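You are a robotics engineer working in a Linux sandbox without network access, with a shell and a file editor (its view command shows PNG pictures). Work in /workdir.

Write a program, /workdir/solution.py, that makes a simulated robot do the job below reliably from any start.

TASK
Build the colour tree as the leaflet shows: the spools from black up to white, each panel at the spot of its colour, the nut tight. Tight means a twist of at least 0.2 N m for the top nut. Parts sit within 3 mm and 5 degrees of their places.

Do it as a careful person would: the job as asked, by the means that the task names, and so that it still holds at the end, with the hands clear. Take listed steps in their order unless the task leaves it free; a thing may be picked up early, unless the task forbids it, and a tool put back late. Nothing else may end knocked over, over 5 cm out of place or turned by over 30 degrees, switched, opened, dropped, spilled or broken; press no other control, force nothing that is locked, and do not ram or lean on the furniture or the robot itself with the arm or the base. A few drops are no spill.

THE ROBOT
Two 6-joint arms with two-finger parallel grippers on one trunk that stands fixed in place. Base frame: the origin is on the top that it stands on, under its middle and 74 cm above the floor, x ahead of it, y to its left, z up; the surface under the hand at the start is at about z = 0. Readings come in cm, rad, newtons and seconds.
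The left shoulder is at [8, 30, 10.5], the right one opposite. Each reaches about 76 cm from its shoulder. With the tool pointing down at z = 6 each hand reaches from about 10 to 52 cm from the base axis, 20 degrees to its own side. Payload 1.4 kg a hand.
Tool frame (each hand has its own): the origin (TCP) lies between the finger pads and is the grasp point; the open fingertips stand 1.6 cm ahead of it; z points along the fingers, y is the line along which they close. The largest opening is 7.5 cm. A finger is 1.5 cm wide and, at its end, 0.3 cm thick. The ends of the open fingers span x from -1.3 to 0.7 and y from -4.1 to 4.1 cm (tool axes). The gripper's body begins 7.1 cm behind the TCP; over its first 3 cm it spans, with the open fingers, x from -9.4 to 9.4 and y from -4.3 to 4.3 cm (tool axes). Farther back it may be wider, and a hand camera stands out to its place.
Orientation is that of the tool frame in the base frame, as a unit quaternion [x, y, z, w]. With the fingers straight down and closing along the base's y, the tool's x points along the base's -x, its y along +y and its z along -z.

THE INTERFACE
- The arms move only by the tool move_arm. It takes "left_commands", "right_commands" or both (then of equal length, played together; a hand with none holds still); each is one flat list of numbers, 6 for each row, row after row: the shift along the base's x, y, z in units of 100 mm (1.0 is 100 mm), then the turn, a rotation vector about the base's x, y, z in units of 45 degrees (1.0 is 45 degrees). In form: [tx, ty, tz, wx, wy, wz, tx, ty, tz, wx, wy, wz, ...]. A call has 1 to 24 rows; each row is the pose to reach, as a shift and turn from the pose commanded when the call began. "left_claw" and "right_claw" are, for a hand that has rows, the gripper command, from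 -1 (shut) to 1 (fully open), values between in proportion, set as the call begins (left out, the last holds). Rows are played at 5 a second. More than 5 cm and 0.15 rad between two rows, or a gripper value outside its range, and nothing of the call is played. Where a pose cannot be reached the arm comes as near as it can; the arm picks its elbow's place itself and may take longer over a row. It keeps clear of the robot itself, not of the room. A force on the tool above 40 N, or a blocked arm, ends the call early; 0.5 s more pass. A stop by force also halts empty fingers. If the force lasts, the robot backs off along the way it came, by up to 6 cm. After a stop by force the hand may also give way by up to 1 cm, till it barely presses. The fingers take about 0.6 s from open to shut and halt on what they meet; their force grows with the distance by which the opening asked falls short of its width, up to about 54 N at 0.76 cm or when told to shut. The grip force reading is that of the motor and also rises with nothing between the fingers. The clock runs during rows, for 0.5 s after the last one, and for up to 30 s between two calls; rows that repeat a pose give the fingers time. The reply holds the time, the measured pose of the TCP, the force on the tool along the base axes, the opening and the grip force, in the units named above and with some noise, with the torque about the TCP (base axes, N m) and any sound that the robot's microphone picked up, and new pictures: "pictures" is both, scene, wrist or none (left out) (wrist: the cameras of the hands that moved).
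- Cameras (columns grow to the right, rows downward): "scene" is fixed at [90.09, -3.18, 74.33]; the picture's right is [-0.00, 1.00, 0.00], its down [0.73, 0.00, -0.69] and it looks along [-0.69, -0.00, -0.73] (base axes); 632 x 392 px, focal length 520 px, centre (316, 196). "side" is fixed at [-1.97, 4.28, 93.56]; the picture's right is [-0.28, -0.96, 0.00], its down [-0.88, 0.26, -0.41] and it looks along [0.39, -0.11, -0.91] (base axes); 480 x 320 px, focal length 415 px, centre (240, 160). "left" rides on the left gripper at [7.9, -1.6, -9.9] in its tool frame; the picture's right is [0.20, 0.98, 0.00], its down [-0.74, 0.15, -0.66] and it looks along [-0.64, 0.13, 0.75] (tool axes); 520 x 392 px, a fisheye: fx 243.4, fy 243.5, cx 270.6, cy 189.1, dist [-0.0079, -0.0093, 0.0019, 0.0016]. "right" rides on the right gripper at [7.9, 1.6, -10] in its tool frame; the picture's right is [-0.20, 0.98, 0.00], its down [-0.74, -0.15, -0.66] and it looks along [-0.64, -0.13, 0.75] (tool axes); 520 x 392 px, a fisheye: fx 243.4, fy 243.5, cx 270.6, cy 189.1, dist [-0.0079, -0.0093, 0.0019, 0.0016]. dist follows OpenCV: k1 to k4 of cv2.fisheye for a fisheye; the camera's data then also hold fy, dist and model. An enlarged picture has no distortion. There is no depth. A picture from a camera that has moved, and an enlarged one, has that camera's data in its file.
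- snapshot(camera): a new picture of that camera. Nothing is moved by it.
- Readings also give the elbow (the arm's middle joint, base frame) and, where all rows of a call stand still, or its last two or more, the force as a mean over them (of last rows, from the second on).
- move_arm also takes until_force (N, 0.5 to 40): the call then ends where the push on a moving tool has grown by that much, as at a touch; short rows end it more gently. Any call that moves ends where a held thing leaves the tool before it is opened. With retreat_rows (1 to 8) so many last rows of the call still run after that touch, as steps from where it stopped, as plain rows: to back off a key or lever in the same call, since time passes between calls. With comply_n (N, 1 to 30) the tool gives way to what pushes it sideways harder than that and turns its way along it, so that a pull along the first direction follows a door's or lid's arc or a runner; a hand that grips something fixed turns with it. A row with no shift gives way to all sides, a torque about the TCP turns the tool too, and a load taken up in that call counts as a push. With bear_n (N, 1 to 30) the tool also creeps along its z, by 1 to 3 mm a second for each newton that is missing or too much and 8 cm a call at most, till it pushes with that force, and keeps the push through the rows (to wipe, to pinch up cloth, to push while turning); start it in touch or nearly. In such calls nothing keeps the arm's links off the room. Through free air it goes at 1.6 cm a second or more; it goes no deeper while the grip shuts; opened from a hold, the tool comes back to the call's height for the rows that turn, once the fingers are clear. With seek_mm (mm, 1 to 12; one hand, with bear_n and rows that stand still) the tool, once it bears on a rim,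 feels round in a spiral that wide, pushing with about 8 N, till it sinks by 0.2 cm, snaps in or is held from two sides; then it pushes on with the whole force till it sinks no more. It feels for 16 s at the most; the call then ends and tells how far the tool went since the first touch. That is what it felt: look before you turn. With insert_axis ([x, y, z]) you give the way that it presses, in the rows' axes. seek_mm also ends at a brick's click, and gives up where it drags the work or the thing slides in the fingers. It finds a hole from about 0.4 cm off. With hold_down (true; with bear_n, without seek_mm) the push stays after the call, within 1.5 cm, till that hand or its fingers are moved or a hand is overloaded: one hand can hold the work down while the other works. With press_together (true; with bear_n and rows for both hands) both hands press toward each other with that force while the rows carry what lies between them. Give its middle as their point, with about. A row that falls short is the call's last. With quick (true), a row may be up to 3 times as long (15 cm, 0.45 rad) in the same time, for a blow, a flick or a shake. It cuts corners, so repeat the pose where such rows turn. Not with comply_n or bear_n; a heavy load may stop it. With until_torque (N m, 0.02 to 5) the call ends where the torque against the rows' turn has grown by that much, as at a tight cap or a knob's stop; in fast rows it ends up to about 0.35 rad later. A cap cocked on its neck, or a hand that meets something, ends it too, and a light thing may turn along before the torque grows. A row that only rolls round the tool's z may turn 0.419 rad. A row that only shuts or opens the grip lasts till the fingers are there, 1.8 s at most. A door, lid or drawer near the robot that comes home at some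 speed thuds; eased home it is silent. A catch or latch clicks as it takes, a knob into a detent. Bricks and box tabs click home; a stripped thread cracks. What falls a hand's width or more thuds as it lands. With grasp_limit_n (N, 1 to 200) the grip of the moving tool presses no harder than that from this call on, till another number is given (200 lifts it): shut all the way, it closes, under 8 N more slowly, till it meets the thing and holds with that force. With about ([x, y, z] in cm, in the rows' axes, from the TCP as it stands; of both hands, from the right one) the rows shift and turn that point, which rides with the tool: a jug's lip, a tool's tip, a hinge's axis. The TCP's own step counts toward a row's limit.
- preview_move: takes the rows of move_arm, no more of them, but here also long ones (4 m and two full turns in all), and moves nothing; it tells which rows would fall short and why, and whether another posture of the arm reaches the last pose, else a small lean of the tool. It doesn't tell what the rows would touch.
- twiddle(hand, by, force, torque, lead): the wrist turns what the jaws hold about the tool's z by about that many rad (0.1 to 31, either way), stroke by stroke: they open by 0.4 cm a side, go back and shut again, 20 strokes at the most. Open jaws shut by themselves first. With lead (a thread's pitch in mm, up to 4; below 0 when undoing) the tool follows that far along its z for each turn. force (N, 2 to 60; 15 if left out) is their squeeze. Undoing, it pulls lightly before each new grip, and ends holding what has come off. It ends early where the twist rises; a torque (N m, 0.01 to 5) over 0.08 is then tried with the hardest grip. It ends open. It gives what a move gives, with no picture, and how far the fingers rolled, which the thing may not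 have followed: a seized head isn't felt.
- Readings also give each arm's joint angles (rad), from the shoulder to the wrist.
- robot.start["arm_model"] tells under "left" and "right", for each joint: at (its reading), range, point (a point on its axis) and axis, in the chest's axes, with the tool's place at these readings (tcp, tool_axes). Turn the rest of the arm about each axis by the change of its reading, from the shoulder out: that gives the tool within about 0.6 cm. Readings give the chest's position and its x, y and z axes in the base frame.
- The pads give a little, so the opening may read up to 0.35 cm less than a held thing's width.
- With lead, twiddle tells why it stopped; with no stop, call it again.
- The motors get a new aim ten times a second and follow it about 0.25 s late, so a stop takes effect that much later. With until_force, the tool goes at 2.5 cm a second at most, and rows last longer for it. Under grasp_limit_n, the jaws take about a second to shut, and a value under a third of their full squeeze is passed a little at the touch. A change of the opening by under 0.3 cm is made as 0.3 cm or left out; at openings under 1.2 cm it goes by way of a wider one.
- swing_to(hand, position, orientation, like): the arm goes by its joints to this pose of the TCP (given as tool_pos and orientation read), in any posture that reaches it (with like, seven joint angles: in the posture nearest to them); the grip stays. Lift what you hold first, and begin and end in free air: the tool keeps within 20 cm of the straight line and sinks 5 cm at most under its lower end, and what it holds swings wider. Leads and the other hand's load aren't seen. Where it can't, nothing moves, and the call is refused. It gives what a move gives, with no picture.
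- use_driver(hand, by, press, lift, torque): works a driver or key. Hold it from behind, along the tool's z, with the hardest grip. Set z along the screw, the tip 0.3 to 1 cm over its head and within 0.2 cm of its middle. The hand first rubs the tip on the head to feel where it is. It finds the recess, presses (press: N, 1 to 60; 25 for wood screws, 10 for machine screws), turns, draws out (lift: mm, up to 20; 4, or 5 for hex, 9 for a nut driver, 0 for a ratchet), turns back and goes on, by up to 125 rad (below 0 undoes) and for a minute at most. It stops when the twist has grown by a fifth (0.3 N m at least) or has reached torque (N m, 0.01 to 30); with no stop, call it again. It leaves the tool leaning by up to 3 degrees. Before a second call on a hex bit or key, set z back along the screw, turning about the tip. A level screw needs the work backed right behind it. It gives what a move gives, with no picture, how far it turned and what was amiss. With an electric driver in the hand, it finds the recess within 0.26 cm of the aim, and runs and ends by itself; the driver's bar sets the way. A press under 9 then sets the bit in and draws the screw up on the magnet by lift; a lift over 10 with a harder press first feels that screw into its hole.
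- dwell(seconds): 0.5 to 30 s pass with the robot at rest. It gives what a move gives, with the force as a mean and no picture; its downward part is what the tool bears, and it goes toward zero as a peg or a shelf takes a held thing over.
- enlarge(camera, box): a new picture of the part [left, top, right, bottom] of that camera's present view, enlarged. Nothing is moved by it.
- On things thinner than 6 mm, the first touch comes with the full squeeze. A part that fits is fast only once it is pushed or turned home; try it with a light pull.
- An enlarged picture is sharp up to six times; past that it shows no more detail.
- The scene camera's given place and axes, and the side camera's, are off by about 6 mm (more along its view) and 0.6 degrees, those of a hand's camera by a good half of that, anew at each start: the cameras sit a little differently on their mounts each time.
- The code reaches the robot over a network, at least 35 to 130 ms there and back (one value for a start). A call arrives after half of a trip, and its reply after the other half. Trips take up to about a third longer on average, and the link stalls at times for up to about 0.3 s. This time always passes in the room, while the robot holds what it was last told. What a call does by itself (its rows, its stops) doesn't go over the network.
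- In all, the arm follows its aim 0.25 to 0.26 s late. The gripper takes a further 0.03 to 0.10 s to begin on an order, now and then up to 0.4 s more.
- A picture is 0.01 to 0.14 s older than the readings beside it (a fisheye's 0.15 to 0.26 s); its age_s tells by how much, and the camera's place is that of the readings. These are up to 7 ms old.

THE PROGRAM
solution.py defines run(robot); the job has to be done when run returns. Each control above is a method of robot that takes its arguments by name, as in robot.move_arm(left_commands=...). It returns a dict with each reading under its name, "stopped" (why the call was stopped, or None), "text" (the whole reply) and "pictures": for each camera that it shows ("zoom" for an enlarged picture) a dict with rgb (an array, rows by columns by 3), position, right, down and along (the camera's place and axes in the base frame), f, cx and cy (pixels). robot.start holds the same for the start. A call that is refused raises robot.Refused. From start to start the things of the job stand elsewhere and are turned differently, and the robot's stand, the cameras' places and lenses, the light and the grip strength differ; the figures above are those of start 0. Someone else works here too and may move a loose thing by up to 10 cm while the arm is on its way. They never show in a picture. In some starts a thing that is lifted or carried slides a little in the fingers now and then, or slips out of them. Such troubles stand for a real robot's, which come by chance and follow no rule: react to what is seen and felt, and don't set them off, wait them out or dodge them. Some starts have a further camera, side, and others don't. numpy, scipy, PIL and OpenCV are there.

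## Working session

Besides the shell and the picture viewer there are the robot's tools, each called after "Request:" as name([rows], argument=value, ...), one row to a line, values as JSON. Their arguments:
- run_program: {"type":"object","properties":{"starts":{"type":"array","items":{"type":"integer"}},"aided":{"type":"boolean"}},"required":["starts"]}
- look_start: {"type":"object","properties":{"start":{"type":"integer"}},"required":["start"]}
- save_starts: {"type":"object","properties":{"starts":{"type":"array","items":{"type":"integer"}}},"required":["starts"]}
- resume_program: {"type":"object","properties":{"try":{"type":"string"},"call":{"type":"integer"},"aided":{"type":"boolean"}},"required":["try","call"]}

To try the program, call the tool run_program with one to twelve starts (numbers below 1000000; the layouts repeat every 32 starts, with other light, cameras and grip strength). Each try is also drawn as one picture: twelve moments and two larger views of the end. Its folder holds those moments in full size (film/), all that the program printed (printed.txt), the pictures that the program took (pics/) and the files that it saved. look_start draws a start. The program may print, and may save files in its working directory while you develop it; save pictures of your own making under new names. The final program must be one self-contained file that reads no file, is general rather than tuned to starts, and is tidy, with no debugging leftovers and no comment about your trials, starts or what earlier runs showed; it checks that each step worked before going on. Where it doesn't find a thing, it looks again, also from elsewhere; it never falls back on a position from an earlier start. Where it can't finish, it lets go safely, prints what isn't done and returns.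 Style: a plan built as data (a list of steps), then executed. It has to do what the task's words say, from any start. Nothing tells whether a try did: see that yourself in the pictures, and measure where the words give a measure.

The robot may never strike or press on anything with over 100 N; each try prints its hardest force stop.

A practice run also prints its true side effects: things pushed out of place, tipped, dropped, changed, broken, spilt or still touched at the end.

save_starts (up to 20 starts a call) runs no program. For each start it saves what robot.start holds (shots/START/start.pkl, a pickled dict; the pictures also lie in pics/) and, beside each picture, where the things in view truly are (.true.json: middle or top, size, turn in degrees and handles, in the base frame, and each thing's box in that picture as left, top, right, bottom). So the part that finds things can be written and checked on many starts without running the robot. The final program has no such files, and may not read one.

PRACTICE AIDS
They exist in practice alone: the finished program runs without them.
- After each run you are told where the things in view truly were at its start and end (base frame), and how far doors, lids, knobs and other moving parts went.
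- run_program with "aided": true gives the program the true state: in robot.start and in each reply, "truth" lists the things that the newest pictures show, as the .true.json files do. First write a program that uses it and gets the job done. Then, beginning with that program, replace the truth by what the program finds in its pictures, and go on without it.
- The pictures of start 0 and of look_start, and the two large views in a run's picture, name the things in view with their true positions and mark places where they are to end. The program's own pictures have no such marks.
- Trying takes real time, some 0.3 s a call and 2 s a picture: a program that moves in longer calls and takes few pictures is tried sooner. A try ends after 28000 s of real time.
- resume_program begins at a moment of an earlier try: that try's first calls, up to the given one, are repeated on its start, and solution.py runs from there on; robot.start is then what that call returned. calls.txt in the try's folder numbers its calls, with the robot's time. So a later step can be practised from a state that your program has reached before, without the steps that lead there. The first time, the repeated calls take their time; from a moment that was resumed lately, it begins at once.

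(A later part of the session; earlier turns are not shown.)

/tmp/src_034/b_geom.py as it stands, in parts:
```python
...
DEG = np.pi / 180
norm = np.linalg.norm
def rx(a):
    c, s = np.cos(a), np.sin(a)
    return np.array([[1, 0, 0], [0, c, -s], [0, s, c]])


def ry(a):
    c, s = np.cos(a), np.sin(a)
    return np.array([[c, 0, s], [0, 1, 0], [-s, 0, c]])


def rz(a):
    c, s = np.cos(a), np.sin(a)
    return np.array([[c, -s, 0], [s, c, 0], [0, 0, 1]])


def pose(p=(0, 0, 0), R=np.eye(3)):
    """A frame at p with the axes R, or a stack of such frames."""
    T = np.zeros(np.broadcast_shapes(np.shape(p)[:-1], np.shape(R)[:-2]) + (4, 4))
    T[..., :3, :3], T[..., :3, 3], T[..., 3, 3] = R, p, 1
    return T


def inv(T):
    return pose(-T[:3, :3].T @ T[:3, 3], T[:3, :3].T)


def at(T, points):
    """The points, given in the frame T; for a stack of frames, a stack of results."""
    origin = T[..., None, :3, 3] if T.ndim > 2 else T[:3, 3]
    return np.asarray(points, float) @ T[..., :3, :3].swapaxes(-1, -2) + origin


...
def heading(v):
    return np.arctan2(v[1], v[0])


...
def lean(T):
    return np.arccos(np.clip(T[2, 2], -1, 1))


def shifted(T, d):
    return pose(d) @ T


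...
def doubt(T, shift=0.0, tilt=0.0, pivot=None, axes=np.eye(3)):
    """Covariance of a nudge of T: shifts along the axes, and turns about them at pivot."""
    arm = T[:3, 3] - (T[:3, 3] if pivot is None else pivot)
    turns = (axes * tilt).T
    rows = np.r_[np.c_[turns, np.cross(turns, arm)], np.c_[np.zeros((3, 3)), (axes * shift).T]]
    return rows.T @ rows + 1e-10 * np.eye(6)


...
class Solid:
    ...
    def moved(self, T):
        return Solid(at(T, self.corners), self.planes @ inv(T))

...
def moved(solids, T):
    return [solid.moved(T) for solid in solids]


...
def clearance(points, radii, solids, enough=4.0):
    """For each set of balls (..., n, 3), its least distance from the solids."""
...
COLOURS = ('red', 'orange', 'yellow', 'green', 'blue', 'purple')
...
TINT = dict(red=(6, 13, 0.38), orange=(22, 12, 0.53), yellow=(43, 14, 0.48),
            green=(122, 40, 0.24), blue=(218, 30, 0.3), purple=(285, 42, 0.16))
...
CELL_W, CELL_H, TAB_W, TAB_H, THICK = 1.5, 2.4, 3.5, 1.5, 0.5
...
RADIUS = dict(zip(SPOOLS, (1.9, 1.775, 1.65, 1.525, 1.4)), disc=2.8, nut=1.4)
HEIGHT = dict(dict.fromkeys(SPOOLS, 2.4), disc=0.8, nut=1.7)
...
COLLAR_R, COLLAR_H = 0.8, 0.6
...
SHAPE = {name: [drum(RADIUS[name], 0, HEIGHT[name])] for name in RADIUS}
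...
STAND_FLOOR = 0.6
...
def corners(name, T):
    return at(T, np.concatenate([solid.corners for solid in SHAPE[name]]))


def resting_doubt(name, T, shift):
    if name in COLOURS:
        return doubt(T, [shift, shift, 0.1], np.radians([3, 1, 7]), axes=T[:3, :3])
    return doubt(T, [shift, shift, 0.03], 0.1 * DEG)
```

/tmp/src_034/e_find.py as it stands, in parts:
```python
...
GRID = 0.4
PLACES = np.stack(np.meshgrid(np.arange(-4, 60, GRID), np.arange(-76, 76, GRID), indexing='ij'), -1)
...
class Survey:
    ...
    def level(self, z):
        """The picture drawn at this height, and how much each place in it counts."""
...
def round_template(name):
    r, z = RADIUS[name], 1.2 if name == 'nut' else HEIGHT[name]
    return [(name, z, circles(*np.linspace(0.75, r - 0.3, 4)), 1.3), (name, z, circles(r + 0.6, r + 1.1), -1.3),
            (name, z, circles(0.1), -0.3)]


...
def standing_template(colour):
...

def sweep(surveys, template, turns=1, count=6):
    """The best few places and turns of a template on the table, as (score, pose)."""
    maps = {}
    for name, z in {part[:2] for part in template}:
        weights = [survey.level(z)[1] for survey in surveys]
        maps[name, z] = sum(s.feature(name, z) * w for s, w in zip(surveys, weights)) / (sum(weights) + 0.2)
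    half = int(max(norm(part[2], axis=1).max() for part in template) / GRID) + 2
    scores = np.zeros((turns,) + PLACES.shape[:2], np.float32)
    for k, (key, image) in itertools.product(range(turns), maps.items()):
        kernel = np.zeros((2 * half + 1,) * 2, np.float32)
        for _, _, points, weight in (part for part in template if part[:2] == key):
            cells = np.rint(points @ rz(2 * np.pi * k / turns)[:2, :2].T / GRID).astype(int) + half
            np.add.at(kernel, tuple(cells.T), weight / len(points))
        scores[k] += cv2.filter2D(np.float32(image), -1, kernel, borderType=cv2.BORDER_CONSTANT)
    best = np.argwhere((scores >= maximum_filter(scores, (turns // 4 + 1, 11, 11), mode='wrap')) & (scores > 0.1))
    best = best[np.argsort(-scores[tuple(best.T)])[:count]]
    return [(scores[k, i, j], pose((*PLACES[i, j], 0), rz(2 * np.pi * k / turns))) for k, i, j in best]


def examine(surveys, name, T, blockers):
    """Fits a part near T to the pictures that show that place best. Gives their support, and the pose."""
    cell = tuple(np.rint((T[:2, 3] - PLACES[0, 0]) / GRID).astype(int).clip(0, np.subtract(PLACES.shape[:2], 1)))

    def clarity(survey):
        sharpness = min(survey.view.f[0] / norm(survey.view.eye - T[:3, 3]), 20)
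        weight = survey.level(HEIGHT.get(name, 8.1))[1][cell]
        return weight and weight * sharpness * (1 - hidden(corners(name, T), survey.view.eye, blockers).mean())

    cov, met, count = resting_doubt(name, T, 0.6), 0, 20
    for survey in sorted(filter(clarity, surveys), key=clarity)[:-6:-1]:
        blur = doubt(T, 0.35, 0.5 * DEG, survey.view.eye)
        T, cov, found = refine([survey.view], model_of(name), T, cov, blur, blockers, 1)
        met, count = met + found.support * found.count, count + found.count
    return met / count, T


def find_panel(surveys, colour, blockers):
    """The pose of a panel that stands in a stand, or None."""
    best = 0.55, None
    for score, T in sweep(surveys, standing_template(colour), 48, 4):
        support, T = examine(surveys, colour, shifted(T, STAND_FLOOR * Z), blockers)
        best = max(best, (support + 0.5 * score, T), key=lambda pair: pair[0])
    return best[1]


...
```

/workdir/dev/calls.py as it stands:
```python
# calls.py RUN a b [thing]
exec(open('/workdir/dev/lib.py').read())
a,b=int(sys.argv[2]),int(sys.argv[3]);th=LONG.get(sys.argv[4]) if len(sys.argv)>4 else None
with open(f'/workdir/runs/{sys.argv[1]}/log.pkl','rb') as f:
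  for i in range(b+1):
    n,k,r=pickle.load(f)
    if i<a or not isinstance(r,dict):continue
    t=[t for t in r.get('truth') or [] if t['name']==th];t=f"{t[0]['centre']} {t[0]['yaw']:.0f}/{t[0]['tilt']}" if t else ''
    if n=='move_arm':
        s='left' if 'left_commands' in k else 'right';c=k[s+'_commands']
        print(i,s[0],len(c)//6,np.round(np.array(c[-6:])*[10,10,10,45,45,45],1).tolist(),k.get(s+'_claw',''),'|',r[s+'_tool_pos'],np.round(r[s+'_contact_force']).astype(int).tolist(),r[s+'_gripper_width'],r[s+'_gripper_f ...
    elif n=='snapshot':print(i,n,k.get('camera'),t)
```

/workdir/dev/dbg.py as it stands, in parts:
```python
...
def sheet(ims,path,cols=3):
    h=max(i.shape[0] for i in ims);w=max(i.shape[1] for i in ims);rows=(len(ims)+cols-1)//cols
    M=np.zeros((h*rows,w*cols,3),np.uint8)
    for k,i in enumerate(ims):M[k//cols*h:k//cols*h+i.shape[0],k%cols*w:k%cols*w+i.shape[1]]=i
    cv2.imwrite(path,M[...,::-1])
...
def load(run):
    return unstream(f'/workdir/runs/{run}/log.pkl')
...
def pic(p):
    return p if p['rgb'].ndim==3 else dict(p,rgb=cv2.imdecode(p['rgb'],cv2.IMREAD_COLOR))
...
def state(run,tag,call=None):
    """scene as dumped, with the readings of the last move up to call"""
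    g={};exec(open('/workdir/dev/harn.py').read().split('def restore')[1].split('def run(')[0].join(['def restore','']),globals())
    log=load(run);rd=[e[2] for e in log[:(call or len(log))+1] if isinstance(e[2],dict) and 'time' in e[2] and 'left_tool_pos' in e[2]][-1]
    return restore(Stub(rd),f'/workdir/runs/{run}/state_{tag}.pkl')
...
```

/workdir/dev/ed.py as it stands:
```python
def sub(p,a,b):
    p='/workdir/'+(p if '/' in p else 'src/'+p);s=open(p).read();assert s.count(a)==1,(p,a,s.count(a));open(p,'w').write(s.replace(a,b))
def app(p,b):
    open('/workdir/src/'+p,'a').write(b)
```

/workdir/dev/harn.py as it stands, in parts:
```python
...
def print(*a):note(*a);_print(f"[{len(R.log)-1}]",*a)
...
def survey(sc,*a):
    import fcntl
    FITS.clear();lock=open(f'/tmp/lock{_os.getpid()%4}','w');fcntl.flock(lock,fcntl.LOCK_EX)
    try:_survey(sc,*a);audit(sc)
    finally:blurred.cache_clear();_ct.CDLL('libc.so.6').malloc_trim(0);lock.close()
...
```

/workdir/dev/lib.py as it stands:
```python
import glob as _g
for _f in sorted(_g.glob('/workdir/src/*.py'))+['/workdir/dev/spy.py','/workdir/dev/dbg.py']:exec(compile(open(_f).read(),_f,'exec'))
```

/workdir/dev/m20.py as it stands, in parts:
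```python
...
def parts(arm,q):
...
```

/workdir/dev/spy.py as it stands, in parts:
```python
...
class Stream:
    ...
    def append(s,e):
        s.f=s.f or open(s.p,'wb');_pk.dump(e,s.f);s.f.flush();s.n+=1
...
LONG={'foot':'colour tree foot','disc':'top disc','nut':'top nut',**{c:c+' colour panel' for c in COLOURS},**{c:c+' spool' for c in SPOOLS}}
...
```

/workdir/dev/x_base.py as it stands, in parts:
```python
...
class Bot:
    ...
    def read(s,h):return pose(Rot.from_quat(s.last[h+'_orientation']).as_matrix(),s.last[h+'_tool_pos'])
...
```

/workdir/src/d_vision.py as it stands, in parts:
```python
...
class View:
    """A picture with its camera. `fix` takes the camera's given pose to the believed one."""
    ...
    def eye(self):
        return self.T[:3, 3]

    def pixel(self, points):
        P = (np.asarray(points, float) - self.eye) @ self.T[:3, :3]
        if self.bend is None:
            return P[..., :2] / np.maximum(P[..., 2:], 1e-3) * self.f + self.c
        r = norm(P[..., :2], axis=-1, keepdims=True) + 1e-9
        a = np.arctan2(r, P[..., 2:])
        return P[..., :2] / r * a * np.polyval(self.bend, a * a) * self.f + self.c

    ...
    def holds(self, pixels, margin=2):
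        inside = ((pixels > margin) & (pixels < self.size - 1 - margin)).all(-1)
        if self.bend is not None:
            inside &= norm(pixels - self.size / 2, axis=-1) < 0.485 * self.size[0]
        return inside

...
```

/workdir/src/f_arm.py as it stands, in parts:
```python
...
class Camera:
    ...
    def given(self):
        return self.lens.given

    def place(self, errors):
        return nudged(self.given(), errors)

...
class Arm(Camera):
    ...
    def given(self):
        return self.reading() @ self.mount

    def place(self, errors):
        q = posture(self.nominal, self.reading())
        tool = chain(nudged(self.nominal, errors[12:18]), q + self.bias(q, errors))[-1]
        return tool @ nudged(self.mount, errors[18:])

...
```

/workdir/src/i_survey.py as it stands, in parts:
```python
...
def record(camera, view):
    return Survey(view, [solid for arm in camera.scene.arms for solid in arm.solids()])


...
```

```bash
cd /workdir; cat dev/e9.py | head -50; grep -l "seek" runs/*/printed.txt | head; ls dev
```

```text
def main(r):
    sc=restore(r,'/workdir/runs/011_start0/state_yellow_held.pkl');arm=sc.arms[1];name='yellow'
    slot=slot_pose(sc.lying['foot'],name);depth=FOOT_H-SLOT_FLOOR
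    mouth=at(slot,list(itertools.product((-1.9,0,1.9),(-.4,.4),(depth+.1,depth+1.5))))
    arm.go(slot_entry(slot)@inv(arm.grip));post_observer(sc.other(arm),slot,mouth)
    S=mouth,[sc.other(arm)]
    def w(tag):
        b=inv(slot)@arm.held();T=inv(slot)@_watch(arm,*S)
        print(tag,'read',b[:3,3],'seen',T[:3,3],(rotvec(T[:3,:3])/DEG).round(1),'lead',((arm.joints(arm.aim)-arm.joints())/DEG).round(1));return T
    w('entry');bring(arm,shifted(slot,(depth+1.5)*Z));w('top');dump(sc,'top')
    low=shifted(arm.aim,-1.0*Z)
    for k in range(7):
        arm.send([shifted(low,z*Z) for z in (.5,1,1.5,1.5)])
        arm.send([shifted(low,z*Z) for z in (1.2,.9,.6,.4,.2,.1,0,0)])
        T=w('stroke')
        if k in(2,4):low=shifted(low,slot[:3,:3]@((0,0,depth+.4)-T[:3,3]))
    for off in((0,0),(0,.2),(.2,-.2),(-.15,-.1),(.3,.3)):
        bring(arm,slot@pose((*off,depth+.35)));w('hover')
        t0=arm.scene.readings['time']
        st=arm.send([arm.aim]*2,bear_n=6,seek_mm=5,insert_axis=[0,0,-1])
        print(st,round(arm.scene.readings['time']-t0,1),arm.scene.readings['text'][:260].split('\n')[0])
        arm.aim=arm.reading();w('seek')
        arm.glide(shifted(arm.tool(),2.2*Z),.5);w('up')
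runs/013_start0/printed.txt
album.py
calls.py
dbg.py
dry.py
e1.py
e10.py
e11.py
e12.py
e13.py
e14.py
e15.py
e2.py
e3.py
e4.py
e5.py
e6.py
e7.py
e8.py
e9.py
ed.py
fake.py
harn.py
kin0.py
lib.py
m1.py
m10.py
m11.py
m12.py
m13.py
m14.py
m15.py
m16.py
m17.py
m18.py
m19.py
m2.py
m20.py
m21.py
m22.py
m23.py
m24.py
m25.py
m26.py
m27.py
m28.py
m29.py
m3.py
m30.py
m31.py
m4.py
m5.py
m6.py
m7.py
m8.py
m9.py
mon.sh
mv.py
replay.py
spy.py
x_base.py
x_tool.py
x_vis.py
```

```bash
cd /workdir; export OMP_NUM_THREADS=1; for r in 035_start38 035_start66 035_start41; do echo == $r; grep -n "left the tool" runs/$r/notes.txt | cut -c1-260; done; grep -c . runs/035*/notes.txt; grep -h "cpu" runs/035*/notes.txt
```

```text
== 035_start38
15:[142] Trouble with "put the dark grey spool on the rod": the right arm was stopped in row 4 (right hand): the held thing left the tool; the commanded pose is now the measured one
== 035_start66
184:[1277] Trouble with "screw the nut on tight": the left arm was stopped in row 7 (left hand): the held thing left the tool; the commanded pose is now the measured one
192:[1391] Trouble with "screw the nut on tight": the left arm was stopped in row 10 (left hand): the held thing left the tool; the commanded pose is now the measured one
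== 035_start41
257:[2155] Trouble with "put the blue panel in its slot": the left arm was stopped in row 21 (left hand): the held thing left the tool; the commanded pose is now the measured one
runs/035_start36/notes.txt:264
runs/035_start38/notes.txt:29
runs/035_start41/notes.txt:259
runs/035_start66/notes.txt:200
runs/035_start70/notes.txt:186
runs/035_start76/notes.txt:320
runs/035_start77/notes.txt:215
[1985] cpu 323
[633] cpu 688
[2163] cpu 388
[1662] cpu 288
[1507] cpu 230
[2549] cpu 442
[1490] cpu 256
```

```bash
cd /workdir; export OMP_NUM_THREADS=1; cat runs/013_start0/printed.txt | cut -c1-330 | tail -32; python3 dev/calls.py 035_start38 132 146 "dark grey" | cut -c1-220;  python3 dev/calls.py 035_start66 1272 1280 nut | cut -c1-220; python3 dev/calls.py 035_start66 1384 1394 nut | cut -c1-220; python3 dev/calls.py 035_start41 2152 2158 blue | cut -c1-220
```

```text
entry read [1.73 0.15 3.08] seen [1.49 0.45 3.24] [ 1.7 -0.1  0.2] lead [-0.1  0.   0.4 -0.1 -0.6  0.2]
top read [0.05 0.07 2.99] seen [0.24 0.08 2.95] [ 0.3 -0.   0.1] lead [ 0.   0.1  0.2  0.1 -0.6  0.7]
[21] state top
stroke read [ 0.22 -0.23  1.95] seen [ 0.24 -0.25  1.97] [-0.5 -0.1 -0.1] lead [-0.  -0.1  0.5 -0.7 -0.5  0.4]
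stroke read [ 0.27 -0.29  1.88] seen [ 0.16 -0.34  1.87] [-0.6 -0.1 -0.2] lead [ 0.   0.   0.1 -0.4 -0.5  0.3]
stroke read [ 0.08 -0.36  1.84] seen [ 0.14 -0.32  1.84] [-0.6 -0.1 -0. ] lead [-0.  -0.   0.  -0.3 -0.4  0.3]
stroke read [0.11 0.08 2.02] seen [0.09 0.07 2.03] [-0.5 -0.  -0. ] lead [ 0.1  0.1  0.2 -0.4 -0.5  0.5]
stroke read [-0.01  0.01  1.99] seen [0.05 0.02 1.95] [-0.6 -0.  -0.1] lead [-0.  -0.   0.2 -0.5 -0.5  0.4]
stroke read [ 0.02 -0.03  1.86] seen [-0.01 -0.02  1.89] [-0.6 -0.  -0.1] lead [ 0.  -0.   0.  -0.4 -0.4  0.4]
stroke read [0.05 0.01 1.98] seen [-0.02 -0.01  1.97] [-0.6 -0.  -0.2] lead [ 0.1 -0.1  0.3 -0.6 -0.4  0.4]
hover read [-0.08  0.02  1.87] seen [-0.04  0.02  1.88] [-0.6  0.  -0.1] lead [ 0.  -0.1  0.3 -0.5 -0.4  0.3]
None 19.9 time: 489.3
seek read [-0.48  0.21 -0.1 ] seen [-0.77 -0.02  0.07] [-2.9  3.4 -0.7] lead [0. 0. 0. 0. 0. 0.]
up read [0.03 0.54 1.71] seen [0.71 0.58 1.63] [-1.7 -0.9 -0.3] lead [ 0.1 -0.1 -0.2  1.1 -1.8  0.3]
hover read [0.05 0.21 1.93] seen [0.16 0.34 1.88] [ 0.4 -0.3 -0. ] lead [ 0.1  0.1 -0.2  1.5 -4.1  1. ]
None 19.9 time: 517.8
seek read [-0.71  0.13 -0.18] seen [ 0.05 -0.02 -0.  ] [-2.8  0.1 -0.1] lead [0. 0. 0. 0. 0. 0.]
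up read [0.54 0.1  1.16] seen [0.05 0.03 0.96] [-2.9  1.   0.1] lead [-0.3 -0.5 -0.7  1.2 -1.6 -0. ]
hover read [ 0.2  -0.14  1.87] seen [0.49 0.08 1.86] [ 1.  -0.7 -0.4] lead [ 0.  -0.2 -1.1  3.2 -4.9  0.9]
stopped in row 2 (right hand): it sank and bears again, or is held from two sides; the commanded pose is now the measured one 6.6 time: 534.2
seek read [-0.52 -0.   -0.  ] seen [-0.02  0.06 -0.  ] [ 0.6 -0.3 -0.5] lead [0. 0. 0. 0. 0. 0.]
up read [0.02 0.02 1.76] seen [-0.03 -0.02  1.75] [ 0.1 -0.2 -0.6] lead [ 0.1 -0.1 -0.8  0.8  0.  -0. ]
hover read [-0.12 -0.12  1.85] seen [-0.1  -0.16  1.78] [ 0.1 -0.3 -0.7] lead [ 0.1 -0.3 -0.3  0.5  0.1  0.1]
stopped in row 2 (right hand): it sank and bears again, or is held from two sides; the commanded pose is now the measured one 15.9 time: 556.7
seek read [-0.75 -0.02 -0.07] seen [0.04 0.03 0.  ] [-0.8  0.3 -0.8] lead [0. 0. 0. 0. 0. 0.]
up read [0.03 0.12 1.93] seen [0.03 0.11 1.87] [-1.   0.3 -0.9] lead [ 0.1 -0.5 -0.   0.3  0.2  0.1]
hover read [0.29 0.18 1.86] seen [0.26 0.15 1.9 ] [-0.2  0.1 -0. ] lead [ 0.1  0.4 -0.9  0.3  0.4 -0.2]
None 19.0 time: 585.4
seek read [-1.11  0.34  1.42] seen [-0.17  0.55  1.62] [ 0.9 -0.8  0.6] lead [0. 0. 0. 0. 0. 0.]
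up read [1.12 0.91 2.49] seen [1.25 0.71 2.25] [ 0.3 -4.6 -0.4] lead [ 0.1 -0.6 -0.3  1.  -3.3  0.2]
132 r 17 [18.2, 33.4, -29.5, 8.9, 24.0, 28.9]  | [42.98, -6.78, 8.4] [0, -2, 1] 5.81 0.0 [45.7, -7.9, 1.2] -57/0 
133 snapshot right [45.7, -7.9, 1.2] -57/0
135 r 5 [0.1, -0.1, -3.1, 0.2, -0.6, -0.8]  | [43.13, -6.93, 5.36] [-1, -2, 1] 5.81 0.2 [45.7, -7.9, 1.2] -57/0 
136 r 4 [1.8, 0.0, -2.4, -0.2, -0.1, 0.0]  | [44.92, -7.07, 2.9] [-3, -3, 0] 5.81 0.1 [45.7, -7.9, 1.2] -57/0 
137 r 2 [-0.0, 0.2, 0.0, -0.1, -0.0, 1.4]  | [44.99, -6.84, 2.97] [1, 2, 1] 5.81 0.0 [45.7, -7.9, 1.2] -57/0 
138 r 2 [0.0, 0.0, 0.0, 0.0, 0.0, 0.0] -1.0 | [45.02, -6.82, 2.98] [-1, -1, -1] 3.46 24.1 [45.7, -7.9, 1.2] -57/0 
139 r 7 [-0.0, -0.1, 3.5, -0.1, 0.0, 0.0]  | [45.09, -6.8, 6.24] [0, 0, -2] 3.46 23.9 [45.7, -7.8, 4.4] -57/0 
140 snapshot right [45.7, -7.8, 4.4] -57/0
142 r 19 [-25.7, 2.2, 14.7, 0.6, 0.5, 29.7]  | [47.37, -5.21, 17.52] [2, 1, 0] 0.42 0.0 [47.6, -6.4, 1.7] -72/90 stopped in row 4 (right hand): the held thing left the tool; the comma
143 l 2 [0.0, 0.0, 0.0, 0.0, 0.0, 0.0] 0.992 | [23.59, 39.67, 35.66] [0, 0, 1] 7.45 0.0 [47.6, -6.4, 1.7] -72/90 
144 r 2 [0.0, 0.0, 0.0, 0.0, 0.0, 0.0] -0.6 | [47.34, -5.22, 17.38] [0, -1, 0] 1.48 0.1 [47.6, -6.4, 1.7] -72/90 
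145 r 8 [-4.3, -0.6, 3.5, 0.1, 0.3, -0.0]  | [43.16, -5.65, 20.79] [0, 0, -1] 1.48 0.0 [47.6, -6.4, 1.7] -72/90 
146 r 16 [-17.9, -34.3, 17.0, -13.7, -9.1, -31.2]  | [25.23, -40.28, 38.11] [0, 2, -2] 1.48 0.1 [47.6, -6.4, 1.7] -72/90 
1273 l 5 [-0.1, -0.2, -3.2, -0.8, -0.1, -0.7]  | [14.78, -4.46, 5.24] [0, 0, 1] 4.99 0.1 [14.1, -6.5, 0.9] 57/0 
1274 l 4 [-1.0, -1.8, -2.1, 0.1, 0.1, -0.1]  | [13.44, -6.25, 3.32] [-1, 0, 1] 4.99 0.0 [14.1, -6.5, 0.9] 57/0 
1275 l 2 [0.3, 0.0, -0.1, 0.7, -0.0, 1.3]  | [13.7, -6.18, 3.11] [-1, 0, 1] 4.99 0.0 [14.1, -6.5, 0.9] 57/0 
1276 l 2 [0.0, 0.0, 0.0, 0.0, 0.0, 0.0] -1.0 | [13.89, -6.4, 3.11] [-2, 3, -1] 2.7 25.8 [14.1, -6.6, 0.9] 57/0 
1277 l 7 [0.1, 0.1, 3.5, 0.0, -0.0, 0.0]  | [13.94, -6.23, 6.43] [1, -1, 0] 0.0 10.9 [18.1, -9.1, 0.9] 59/180 stopped in row 7 (left hand): the held thing left the tool; the comman
1278 r 2 [0.0, 0.0, 0.0, 0.0, 0.0, 0.0] 0.20533333333333315 | [24.54, -39.69, 36.16] [0, 0, 0] 4.53 0.0 [18.1, -9.1, 0.9] 59/180 
1279 l 2 [0.0, 0.0, 0.0, 0.0, 0.0, 0.0] -0.6 | [13.92, -6.23, 6.42] [0, 0, 0] 1.5 0.1 [18.1, -9.1, 0.9] 59/180 
1280 l 8 [2.0, 3.3, 4.0, -0.1, -0.2, 0.2]  | [16.12, -3.0, 10.27] [2, -2, 0] 1.5 0.0 [18.1, -9.1, 0.9] 59/180 
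1384 r 2 [0.0, 0.0, 0.0, 0.0, 0.0, 0.0] 0.6080000000000001 | [24.46, -39.74, 35.84] [0, 0, -2] 6.03 0.1 [37.8, 19.5, 19.2] -128/174 
1385 l 4 [-0.0, -0.1, 2.5, -0.3, 0.1, -0.5]  | [36.54, 18.76, 22.79] [-2, 2, -2] 2.5 24.6 [37.8, 19.5, 21.7] -128/174 
1386 l 11 [-11.7, 20.6, 14.2, 14.0, -23.6, -1.2]  | [24.43, 39.36, 36.68] [0, -1, 1] 2.5 25.0 [25.4, 40.5, 36.0] -126/161 
1387 snapshot side [25.4, 40.5, 36.0] -126/161
1391 l 13 [-1.1, -15.0, -13.9, -47.6, 28.7, -11.9]  | [25.75, 27.6, 23.86] [0, 1, 1] 0.0 40.8 [25.3, 23.6, 1.3] -121/90 stopped in row 10 (left hand): the held thing left the tool; the comma
1392 r 2 [0.0, 0.0, 0.0, 0.0, 0.0, 0.0] 1.0 | [24.46, -39.74, 35.89] [0, 0, -1] 7.5 0.0 [25.3, 23.6, 1.3] -121/90 
1393 l 2 [0.0, 0.0, 0.0, 0.0, 0.0, 0.0] -0.6 | [25.74, 27.61, 23.84] [0, 1, 0] 1.5 0.0 [25.3, 23.6, 1.3] -121/90 
1394 l 7 [-2.0, 0.7, 3.6, 0.2, -0.1, 0.1]  | [23.91, 28.51, 27.41] [0, -2, -2] 1.5 0.0 [25.3, 23.6, 1.3] -121/90 
2152 l 6 [1.0, -1.6, -2.9, 6.4, 4.1, 0.0]  | [19.64, 8.9, 24.14] [-1, 0, -3] 0.4 51.3 [19.9, 9.5, 17.0] -57/18 
2153 snapshot left [19.9, 9.5, 17.0] -57/18
2155 l 24 [7.6, 13.4, 3.6, -6.0, -7.5, 37.2]  | [26.15, 22.33, 28.86] [-1, -1, -2] 0.0 39.7 [34.7, 28.0, 0.6] -57/90 stopped in row 21 (left hand): the held thing left the tool; the comma
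2156 l 24 [-5.5, -41.6, 2.5, -18.7, -5.7, -15.3]  | [20.42, -18.92, 31.19] [0, 4, -4] 0.0 40.2 [34.7, 28.1, 0.3] -57/90 
2157 l 16 [-2.6, -5.7, -14.0, 13.0, 2.0, -1.2]  | [17.88, -24.83, 17.5] [1, 5, -3] 0.0 39.9 [34.7, 28.1, 0.3] -57/90 
2158 l 5 [0.1, -0.2, -3.0, 0.0, -0.0, 0.0]  | [18.06, -24.96, 13.92] [0, -5, 1] 0.0 39.7 [34.7, 28.1, 0.3] -57/90 
```

```bash
cd /workdir; export OMP_NUM_THREADS=1; rm -rf /tmp/src_035; cp -r src /tmp/src_035; rm -rf runs/0[0-2]*/log.pkl runs/03[0-3]*/pics; cat runs/035_start38/notes.txt | cut -c1-230 | tail -18; grep -n "approach(\|opening_for(\|thickness(\|upright(\|resting_doubt(" src/*.py | cut -c1-60 | wc -l; cat dev/m24.py
```

```text
[128] > put the dark grey spool on the rod
[134]  loc r 0.75/196 [-0.2 -0.2 -0.1] err[-0.09 -0.33 -0.13] tilt 0.1/0
[141]  loc r 0.69/176 [-0.   0.   0.1] err[-0.03 -0.32 -0.  ] tilt 0.2/0
[142] Trouble with "put the dark grey spool on the rod": the right arm was stopped in row 4 (right hand): the held thing left the tool; the commanded pose is now the measured one
[142] regain
[271] survey foot [-0. -0.] -0.7 red 0.5/0 ora 0.3/0 yel 0.5/0 gre 0.6/0 blu 0.2/-0 pur 0.2/0 dar MISSING mid 0.4 lig 0.2 whi 0.2 dis 0.2 nut 0.4 base [[-1.4, 0.1], [1.3, -0.0]] t 459
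[271] Trouble with "put the dark grey spool on the rod": it is not to be found
[271] regain
[394] survey foot [-0. -0.] -0.7 red 0.4/0 ora 0.2/-0 yel 0.4/-0 gre 0.6/0 blu 0.2/0 pur 0.1/0 dar MISSING mid 0.4 lig 0.1 whi 0.1 dis 0.2 nut 0.3 base [[-1.4, 0.1], [1.4, 0.0]] t 731
[394] Trouble with "put the dark grey spool on the rod": it is not to be found
[394] regain
[512] survey foot [-0. -0.] -0.7 red 0.1/-1 ora 0.3/0 yel 0.4/-0 gre 0.5/0 blu 0.1/0 pur 0.2/0 dar MISSING mid 0.5 lig 0.1 whi 0.2 dis 0.1 nut 0.4 base [[-1.4, 0.1], [1.3, 0.0]] t 998
[512] Trouble with "put the dark grey spool on the rod": it is not to be found
[512] regain
[633] survey foot [-0. -0.] -0.7 red 0.4/-0 ora 0.2/0 yel 0.4/-0 gre 0.4/0 blu 0.2/0 pur 0.2/0 dar MISSING mid 0.5 lig 0.1 whi 0.2 dis 0.2 nut 0.4 base [[-1.4, 0.1], [1.3, 0.0]] t 1263
[633] Trouble with "put the dark grey spool on the rod": it is not to be found
[633] Not done: put the dark grey spool on the rod; put the middle grey spool on the rod; put the light grey spool on the rod; put the white spool on the rod; put the yellow panel in its slot; put the orange panel in its slot; put
[633] cpu 688
28
exec(open('dev/lib.py').read())
def rep(sc,W):
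    o=[]
    for n in (*COLOURS,*RADIUS):
        if n not in sc.lying:o.append(n[:3]+' MISSING');continue
        c=(2,0,6.75) if n in COLOURS else (0,0,0);o.append(f"{n[:3]} {norm(at(sc.lying[n],c)-at(W[n],c)):.1f}"+(f"/{gap(sc.lying[n],W[n])[2]/DEG:.0f}" if n in COLOURS else ''))
    return ' '.join(o)
for s in sys.argv[1:]:
    t=time.time()
    if '_' in s:
        W=truths(s);r=Replay(s);sc=Scene(r)
        _fp=find_parts;got=[]
        def find_parts(scene,surveys,names):got.append(surveys);raise r.Done()
        try:raise_hands(sc);survey(sc)
        except r.Done as e:print(e)
        find_parts=_fp;sv=got[0];A=sc.lying['foot']@inv(W['foot']);W={n:A@T for n,T in W.items()}
    else:
        W,alb=pickle.load(open(f'/tmp/alb{s}.pkl','rb'));sv=[Survey(View(p,fix),arms) for c,k,p,fix,arms in alb]
        sc=Scene(Stub(pickle.load(open(f'shots/0/start.pkl','rb'))));sc.lying={'foot':W['foot']}
    find_parts(sc,sv,[*COLOURS,*RADIUS]);print(s,rep(sc,W),round(time.time()-t))
```

```bash
cd /workdir; export OMP_NUM_THREADS=1; cat > /tmp/ed1.py <<'EOF'
exec(open('dev/ed.py').read())
sub('b_geom.py','''def resting_doubt(name, T, shift):
    if name in COLOURS:
        return doubt(T, [shift, shift, 0.1], np.radians([3, 1, 7]), axes=T[:3, :3])
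    return doubt(T, [shift, shift, 0.03], 0.1 * DEG)
''','''def middle_of(name):
    return np.array([2, 0, 7.0]) if name in COLOURS else (HEIGHT[name] + COLLAR_H * (name == 'nut')) / 2 * Z


def standing(T):
    return lean(T) < 20 * DEG


def grounded(name, R):
    """The pose of a part with the axes R that touches the table, with its middle over the origin."""
    T = pose(-R @ middle_of(name), R)
    return shifted(T, -corners(name, T)[:, 2].min() * Z)


def rests(name):
    """The ways in which a part may lie on the table after a fall."""
    if name in COLOURS:
        return [grounded(name, rx(side * np.pi / 2)) for side in (-1, 1)]
    sideways = [rz(a * DEG) @ ry(np.pi / 2) for a in range(0, dict(disc=0, nut=360).get(name, 180), 30)]
    return [grounded(name, R) for R in [np.eye(3), *sideways, *[ry(np.pi)] * (name == 'nut')]]


def resting_doubt(name, T, shift):
    if name in COLOURS and standing(T):
        return doubt(T, [shift, shift, 0.1], np.radians([3, 1, 7]), axes=T[:3, :3])
    if name in COLOURS:
        return doubt(T, [shift, shift, 0.3], np.radians([4, 4, 4]), at(T, middle_of(name)))
    return doubt(T, [shift, shift, 0.03], np.radians([0.1, 0.1, 8 if abs(T[2, 2]) < 0.5 else 0.1]), at(T, middle_of(name)))
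''')
sub('e_find.py','''def sweep(surveys''','''def flat_template(colour, T):
    points = np.array(list(itertools.product(*[np.arange(-11, 11, 0.3)] * 2, [THICK / 2])))
    outside = clearance(points[:, None], 0, moved(SHAPE[colour], T))
    tint = colour, TINT[colour][2]
    return [(tint, 0.8, points[outside < 0, :2], 1.2), (tint, 0.8, points[abs(outside - 0.9) < 0.5, :2], -1.2)]


def sweep(surveys''')
sub('e_find.py','''    cell = tuple(np.rint((T[:2, 3] - PLACES[0, 0]) / GRID).astype(int).clip(0, np.subtract(PLACES.shape[:2], 1)))

    def clarity(survey):
        sharpness = min(survey.view.f[0] / norm(survey.view.eye - T[:3, 3]), 20)
        weight = survey.level(HEIGHT.get(name, 8.1))[1][cell]
''','''    middle = at(T, middle_of(name))
    cell = tuple(np.rint((middle[:2] - PLACES[0, 0]) / GRID).astype(int).clip(0, np.subtract(PLACES.shape[:2], 1)))

    def clarity(survey):
        sharpness = min(survey.view.f[0] / norm(survey.view.eye - middle), 20)
        weight = survey.level(8.1 if middle[2] > 5 else 2.4)[1][cell]
''')
s=open('src/e_find.py').read()
s=s[:s.index('def find_panel')]+'''def find_panel(surveys, colour, blockers, fallen):
    """The pose of a panel that stands in a stand or, if it may have fallen, lies flat; or None."""
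    ways = [(standing_template(colour), pose(STAND_FLOOR * Z))]
    ways += [(flat_template(colour, T), T) for T in rests(colour) if fallen]
    best = 0.55, None
    for template, rest in ways:
        for score, T in sweep(surveys, template, 48, 4):
            support, T = examine(surveys, colour, T @ rest, blockers)
            best = max(best, (support + 0.5 * score, T), key=lambda pair: pair[0])
    return best[1]


def find_rounds(surveys, names, blockers, fallen):
    """The poses of the turned parts. The spools look alike, so the places are shared out among all."""
    places, worth, poses = [], np.zeros((len(names), 10 * len(names))), {}
    for row, name in enumerate(names):
        for score, T in sweep(surveys, round_template(name), count=10 if name == 'nut' else 6):
            if clearance(at(T, [0.5 * Z]), 0, blockers) > 0.5:
                ways = rests(name)[:None if name in fallen else 1]
                support, T = max((examine(surveys, name, T @ rest, blockers) for rest in ways), key=lambda pair: pair[0])
                middle = at(T, middle_of(name))
                column = next((k for k, p in enumerate(places) if norm(p - middle) < 2), len(places))
                places += [middle] * (column == len(places))
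                if support + 0.5 * score > max(worth[row, column], 0.72):
                    worth[row, column], poses[row, column] = support + 0.5 * score, T
    return {names[row]: poses[row, column] for row, column in zip(*linear_sum_assignment(-worth)) if worth[row, column]}
'''
open('src/e_find.py','w').write(s)
EOF
python3 /tmp/ed1.py
cat >> dev/dbg.py <<'EOF'
def album(run,tag,a,b):
    """the surveys of calls a..b, with the cameras' errors as dumped in a state; and the truths seen in them"""
    sc=state(run,tag,a);log=load(run);sv=[];th={}
    for i in range(a,b+1):
        n,k,r=log[i]
        if not isinstance(r,dict):continue
        for t in r.get('truth') or []:th[t['name']]=t
        if n=='move_arm':sc.readings=r
        if n in('snapshot','enlarge'):
            cam=next(c for c in sc.arms+sc.fixed if c.name==k['camera'])
            if n=='enlarge' and cam in sc.arms and k['box']!=[140,0,400,200]:continue
            sv.append(record(cam,View(pic(list(r['pictures'].values())[0]),cam.place(cam.errors)@inv(cam.given()))))
    return sc,sv,th
EOF
cat > dev/m32.py <<'EOF'
# m32.py RUN state a b name : candidates of a fallen part
exec(open('dev/lib.py').read())
sc,sv,th=album(sys.argv[1],*map(int,sys.argv[2:5]));name=sys.argv[5];t=th[LONG[name]];print(len(sv),t['centre'],t['yaw'],t['tilt'])
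sc.lying.pop(name,None);bl=[s for n,T in sc.lying.items() if n not in RADIUS or n in sc.built for s in moved(SHAPE[n],T)]
t0=time.time()
if name in RADIUS:
  for score,T in sweep(sv,round_template(name),count=10 if name=='nut' else 6):
    if clearance(at(T,[.5*Z]),0,bl)<.5:continue
    rs=[examine(sv,name,T@r,bl) for r in rests(name)];k=np.argmax([r[0] for r in rs]);B=rs[k][1]
    print(round(score,2),T[:2,3],np.array([r[0] for r in rs]),at(B,middle_of(name)),round(heading(B[:3,2])/DEG),round(time.time()-t0))
else:
  for r in rests(name):
    for score,T in sweep(sv,flat_template(name,r),48,4):
      s,B=examine(sv,name,T@r,bl);print(round(score,2),round(s,2),at(B,(2,0,6.75)),round(heading(B[:3,0])/DEG),B[2,:3],round(time.time()-t0))
EOF
grep -n "survey foot\|regain" runs/035_start66/notes.txt runs/035_start41/notes.txt| cut -c1-150; ls runs/035_start66 runs/035_start38; python3 dev/m32.py 035_start38 3 147 271 "dark grey"
```

```text
runs/035_start66/notes.txt:3:[83] survey foot [ 0.  -0.2] -0.5 red 0.7/1 ora 0.2/1 yel 0.7/1 gre 0.6/1 blu 0.6/1 pur 0.2/1 bla 0.3 dar 0.1 mid 0.5 lig
runs/035_start66/notes.txt:15:[137] regain
runs/035_start66/notes.txt:16:[219] survey foot [ 0.  -0.2] -0.5 red 0.4/1 ora 0.2/1 yel 0.5/1 gre 0.5/1 blu 0.4/1 pur 0.1/0 dar 0.2 mid 0.4 lig 0.3 w
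runs/035_start66/notes.txt:185:[1277] regain
runs/035_start66/notes.txt:186:[1362] survey foot [ 0.  -0.2] -0.5 nut 0.4 base [[0.3, -0.5], [-0.5, -0.2]] t 1300
runs/035_start66/notes.txt:191:[1383] regain
runs/035_start66/notes.txt:193:[1391] regain
runs/035_start66/notes.txt:194:[1529] survey foot [ 0.  -0.2] -0.5 nut MISSING base [[0.3, -0.5], [-0.5, -0.2]] t 1554
runs/035_start66/notes.txt:196:[1529] regain
runs/035_start66/notes.txt:197:[1662] survey foot [ 0.  -0.2] -0.5 nut MISSING base [[0.2, -0.5], [-0.5, -0.2]] t 1755
runs/035_start41/notes.txt:3:[93] survey foot [ 0. -0.] 0.3 red 0.2/-0 ora 0.5/0 yel 0.4/-0 gre 0.3/-0 blu 0.5/1 pur 0.6/-0 bla 0.1 dar 0.3 mid 0.1 li
runs/035_start41/notes.txt:161:[1067] regain
runs/035_start41/notes.txt:162:[1155] survey foot [ 0. -0.] 0.3 gre 0.1/-0 dis 0.3 nut 0.3 base [[1.1, 0.1], [0.3, 0.1]] t 1129
runs/035_start41/notes.txt:187:[1359] regain
runs/035_start41/notes.txt:188:[1448] survey foot [ 0. -0.] 0.3 gre 0.2/0 dis 0.4 nut 0.2 base [[1.1, 0.0], [0.3, 0.1]] t 1406
runs/035_start41/notes.txt:224:[1751] regain
runs/035_start41/notes.txt:225:[1836] survey foot [ 0. -0.] 0.3 gre 0.3/0 dis 0.4 nut 0.2 base [[1.1, 0.1], [0.4, 0.1]] t 1716
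runs/035_start41/notes.txt:256:[2093] regain
runs/035_start38:
calls.txt
film
film.png
fits.pkl
log.pkl
notes.txt
pics
printed.txt
solution.py
state_2.pkl
state_3.pkl

runs/035_start66:
calls.txt
film
film.png
fits.pkl
log.pkl
notes.txt
pics
printed.txt
solution.py
state_10.pkl
state_11.pkl
state_12.pkl
state_13.pkl
state_14.pkl
state_2.pkl
state_3.pkl
state_4.pkl
state_5.pkl
state_6.pkl
state_7.pkl
state_8.pkl
state_9.pkl
57 [47.6, -6.4, 1.7] -72.0 90
0.39 [ 7.6 37.2] [0.38 0.36 0.49 0.44 0.4  0.33 0.37] [ 8.73 36.21  1.78] 40 4
0.35 [  8.  -37.6] [0.28 0.29 0.2  0.17 0.31 0.25 0.25] [  8.   -37.6    1.77] 90 5
0.34 [  8.  -22.4] [0.36 0.51 0.45 0.33 0.38 0.33 0.31] [  8.16 -21.75   1.77] 1 8
0.34 [ 4.  37.6] [0.39 0.43 0.39 0.37 0.42 0.42 0.38] [ 3.25 36.65  1.77] 2 10
0.32 [48.4 -6.8] [0.51 0.74 0.74 0.42 0.5  0.52 0.48] [47.89 -6.6   1.77] 17 13
```

```bash
cd /workdir; export OMP_NUM_THREADS=1; cat > dev/m33.py <<'EOF'
# m33.py RUN state a b name : crops of the views that show a part
exec(open('dev/lib.py').read())
sc,sv,th=album(sys.argv[1],*map(int,sys.argv[2:5]));name=sys.argv[5];c=np.array(th[LONG[name]]['centre']);ims=[];print(th[LONG[name]])
L=[]
for s in sv:
    v=s.view;uv=v.pixel(c)
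    if v.holds(uv[None],8)[0] and (c-v.eye)@v.T[:3,2]>1:L.append((norm(v.pixel(c+3.5*v.T[:3,0])-uv),uv,v))
for h,uv,v in sorted(L,key=lambda l:-l[0])[:12]:
    M=np.array([[h/100,0,uv[0]-h],[0,h/100,uv[1]-h]]);ims.append(cv2.warpAffine(v.rgb,M,(200,200),flags=cv2.INTER_CUBIC|cv2.WARP_INVERSE_MAP))
sheet(ims,sys.argv[6],6)
EOF
python3 dev/m33.py 035_start38 3 147 271 "dark grey" /tmp/a1.png; python3 dev/m33.py 035_start66 14 1281 1362 nut /tmp/a2.png;  python3 dev/m33.py 035_start66 14 1395 1529 nut /tmp/a3.png; python3 -c "
import cv2,numpy as np
cv2.imwrite('/tmp/a.png',np.vstack([cv2.imread(f'/tmp/a{k}.png') for k in (1,2,3)]))"
```

```text
{'name': 'dark grey spool', 'centre': [47.6, -6.4, 1.7], 'size': [3.6, 3.4, 2.4], 'yaw': -72.0, 'tilt': 90, 'foot_top_z': [-0.7, 4.1]}
{'name': 'top nut', 'centre': [18.1, -9.1, 0.9], 'size': [2.8, 2.8, 1.7], 'yaw': 59.0, 'tilt': 180, 'foot_top_z': [0.0, 1.7]}
{'name': 'top nut', 'centre': [25.3, 23.6, 1.3], 'size': [2.8, 2.8, 1.7], 'yaw': -121.0, 'tilt': 90, 'foot_top_z': [-0.5, 3.1]}
```

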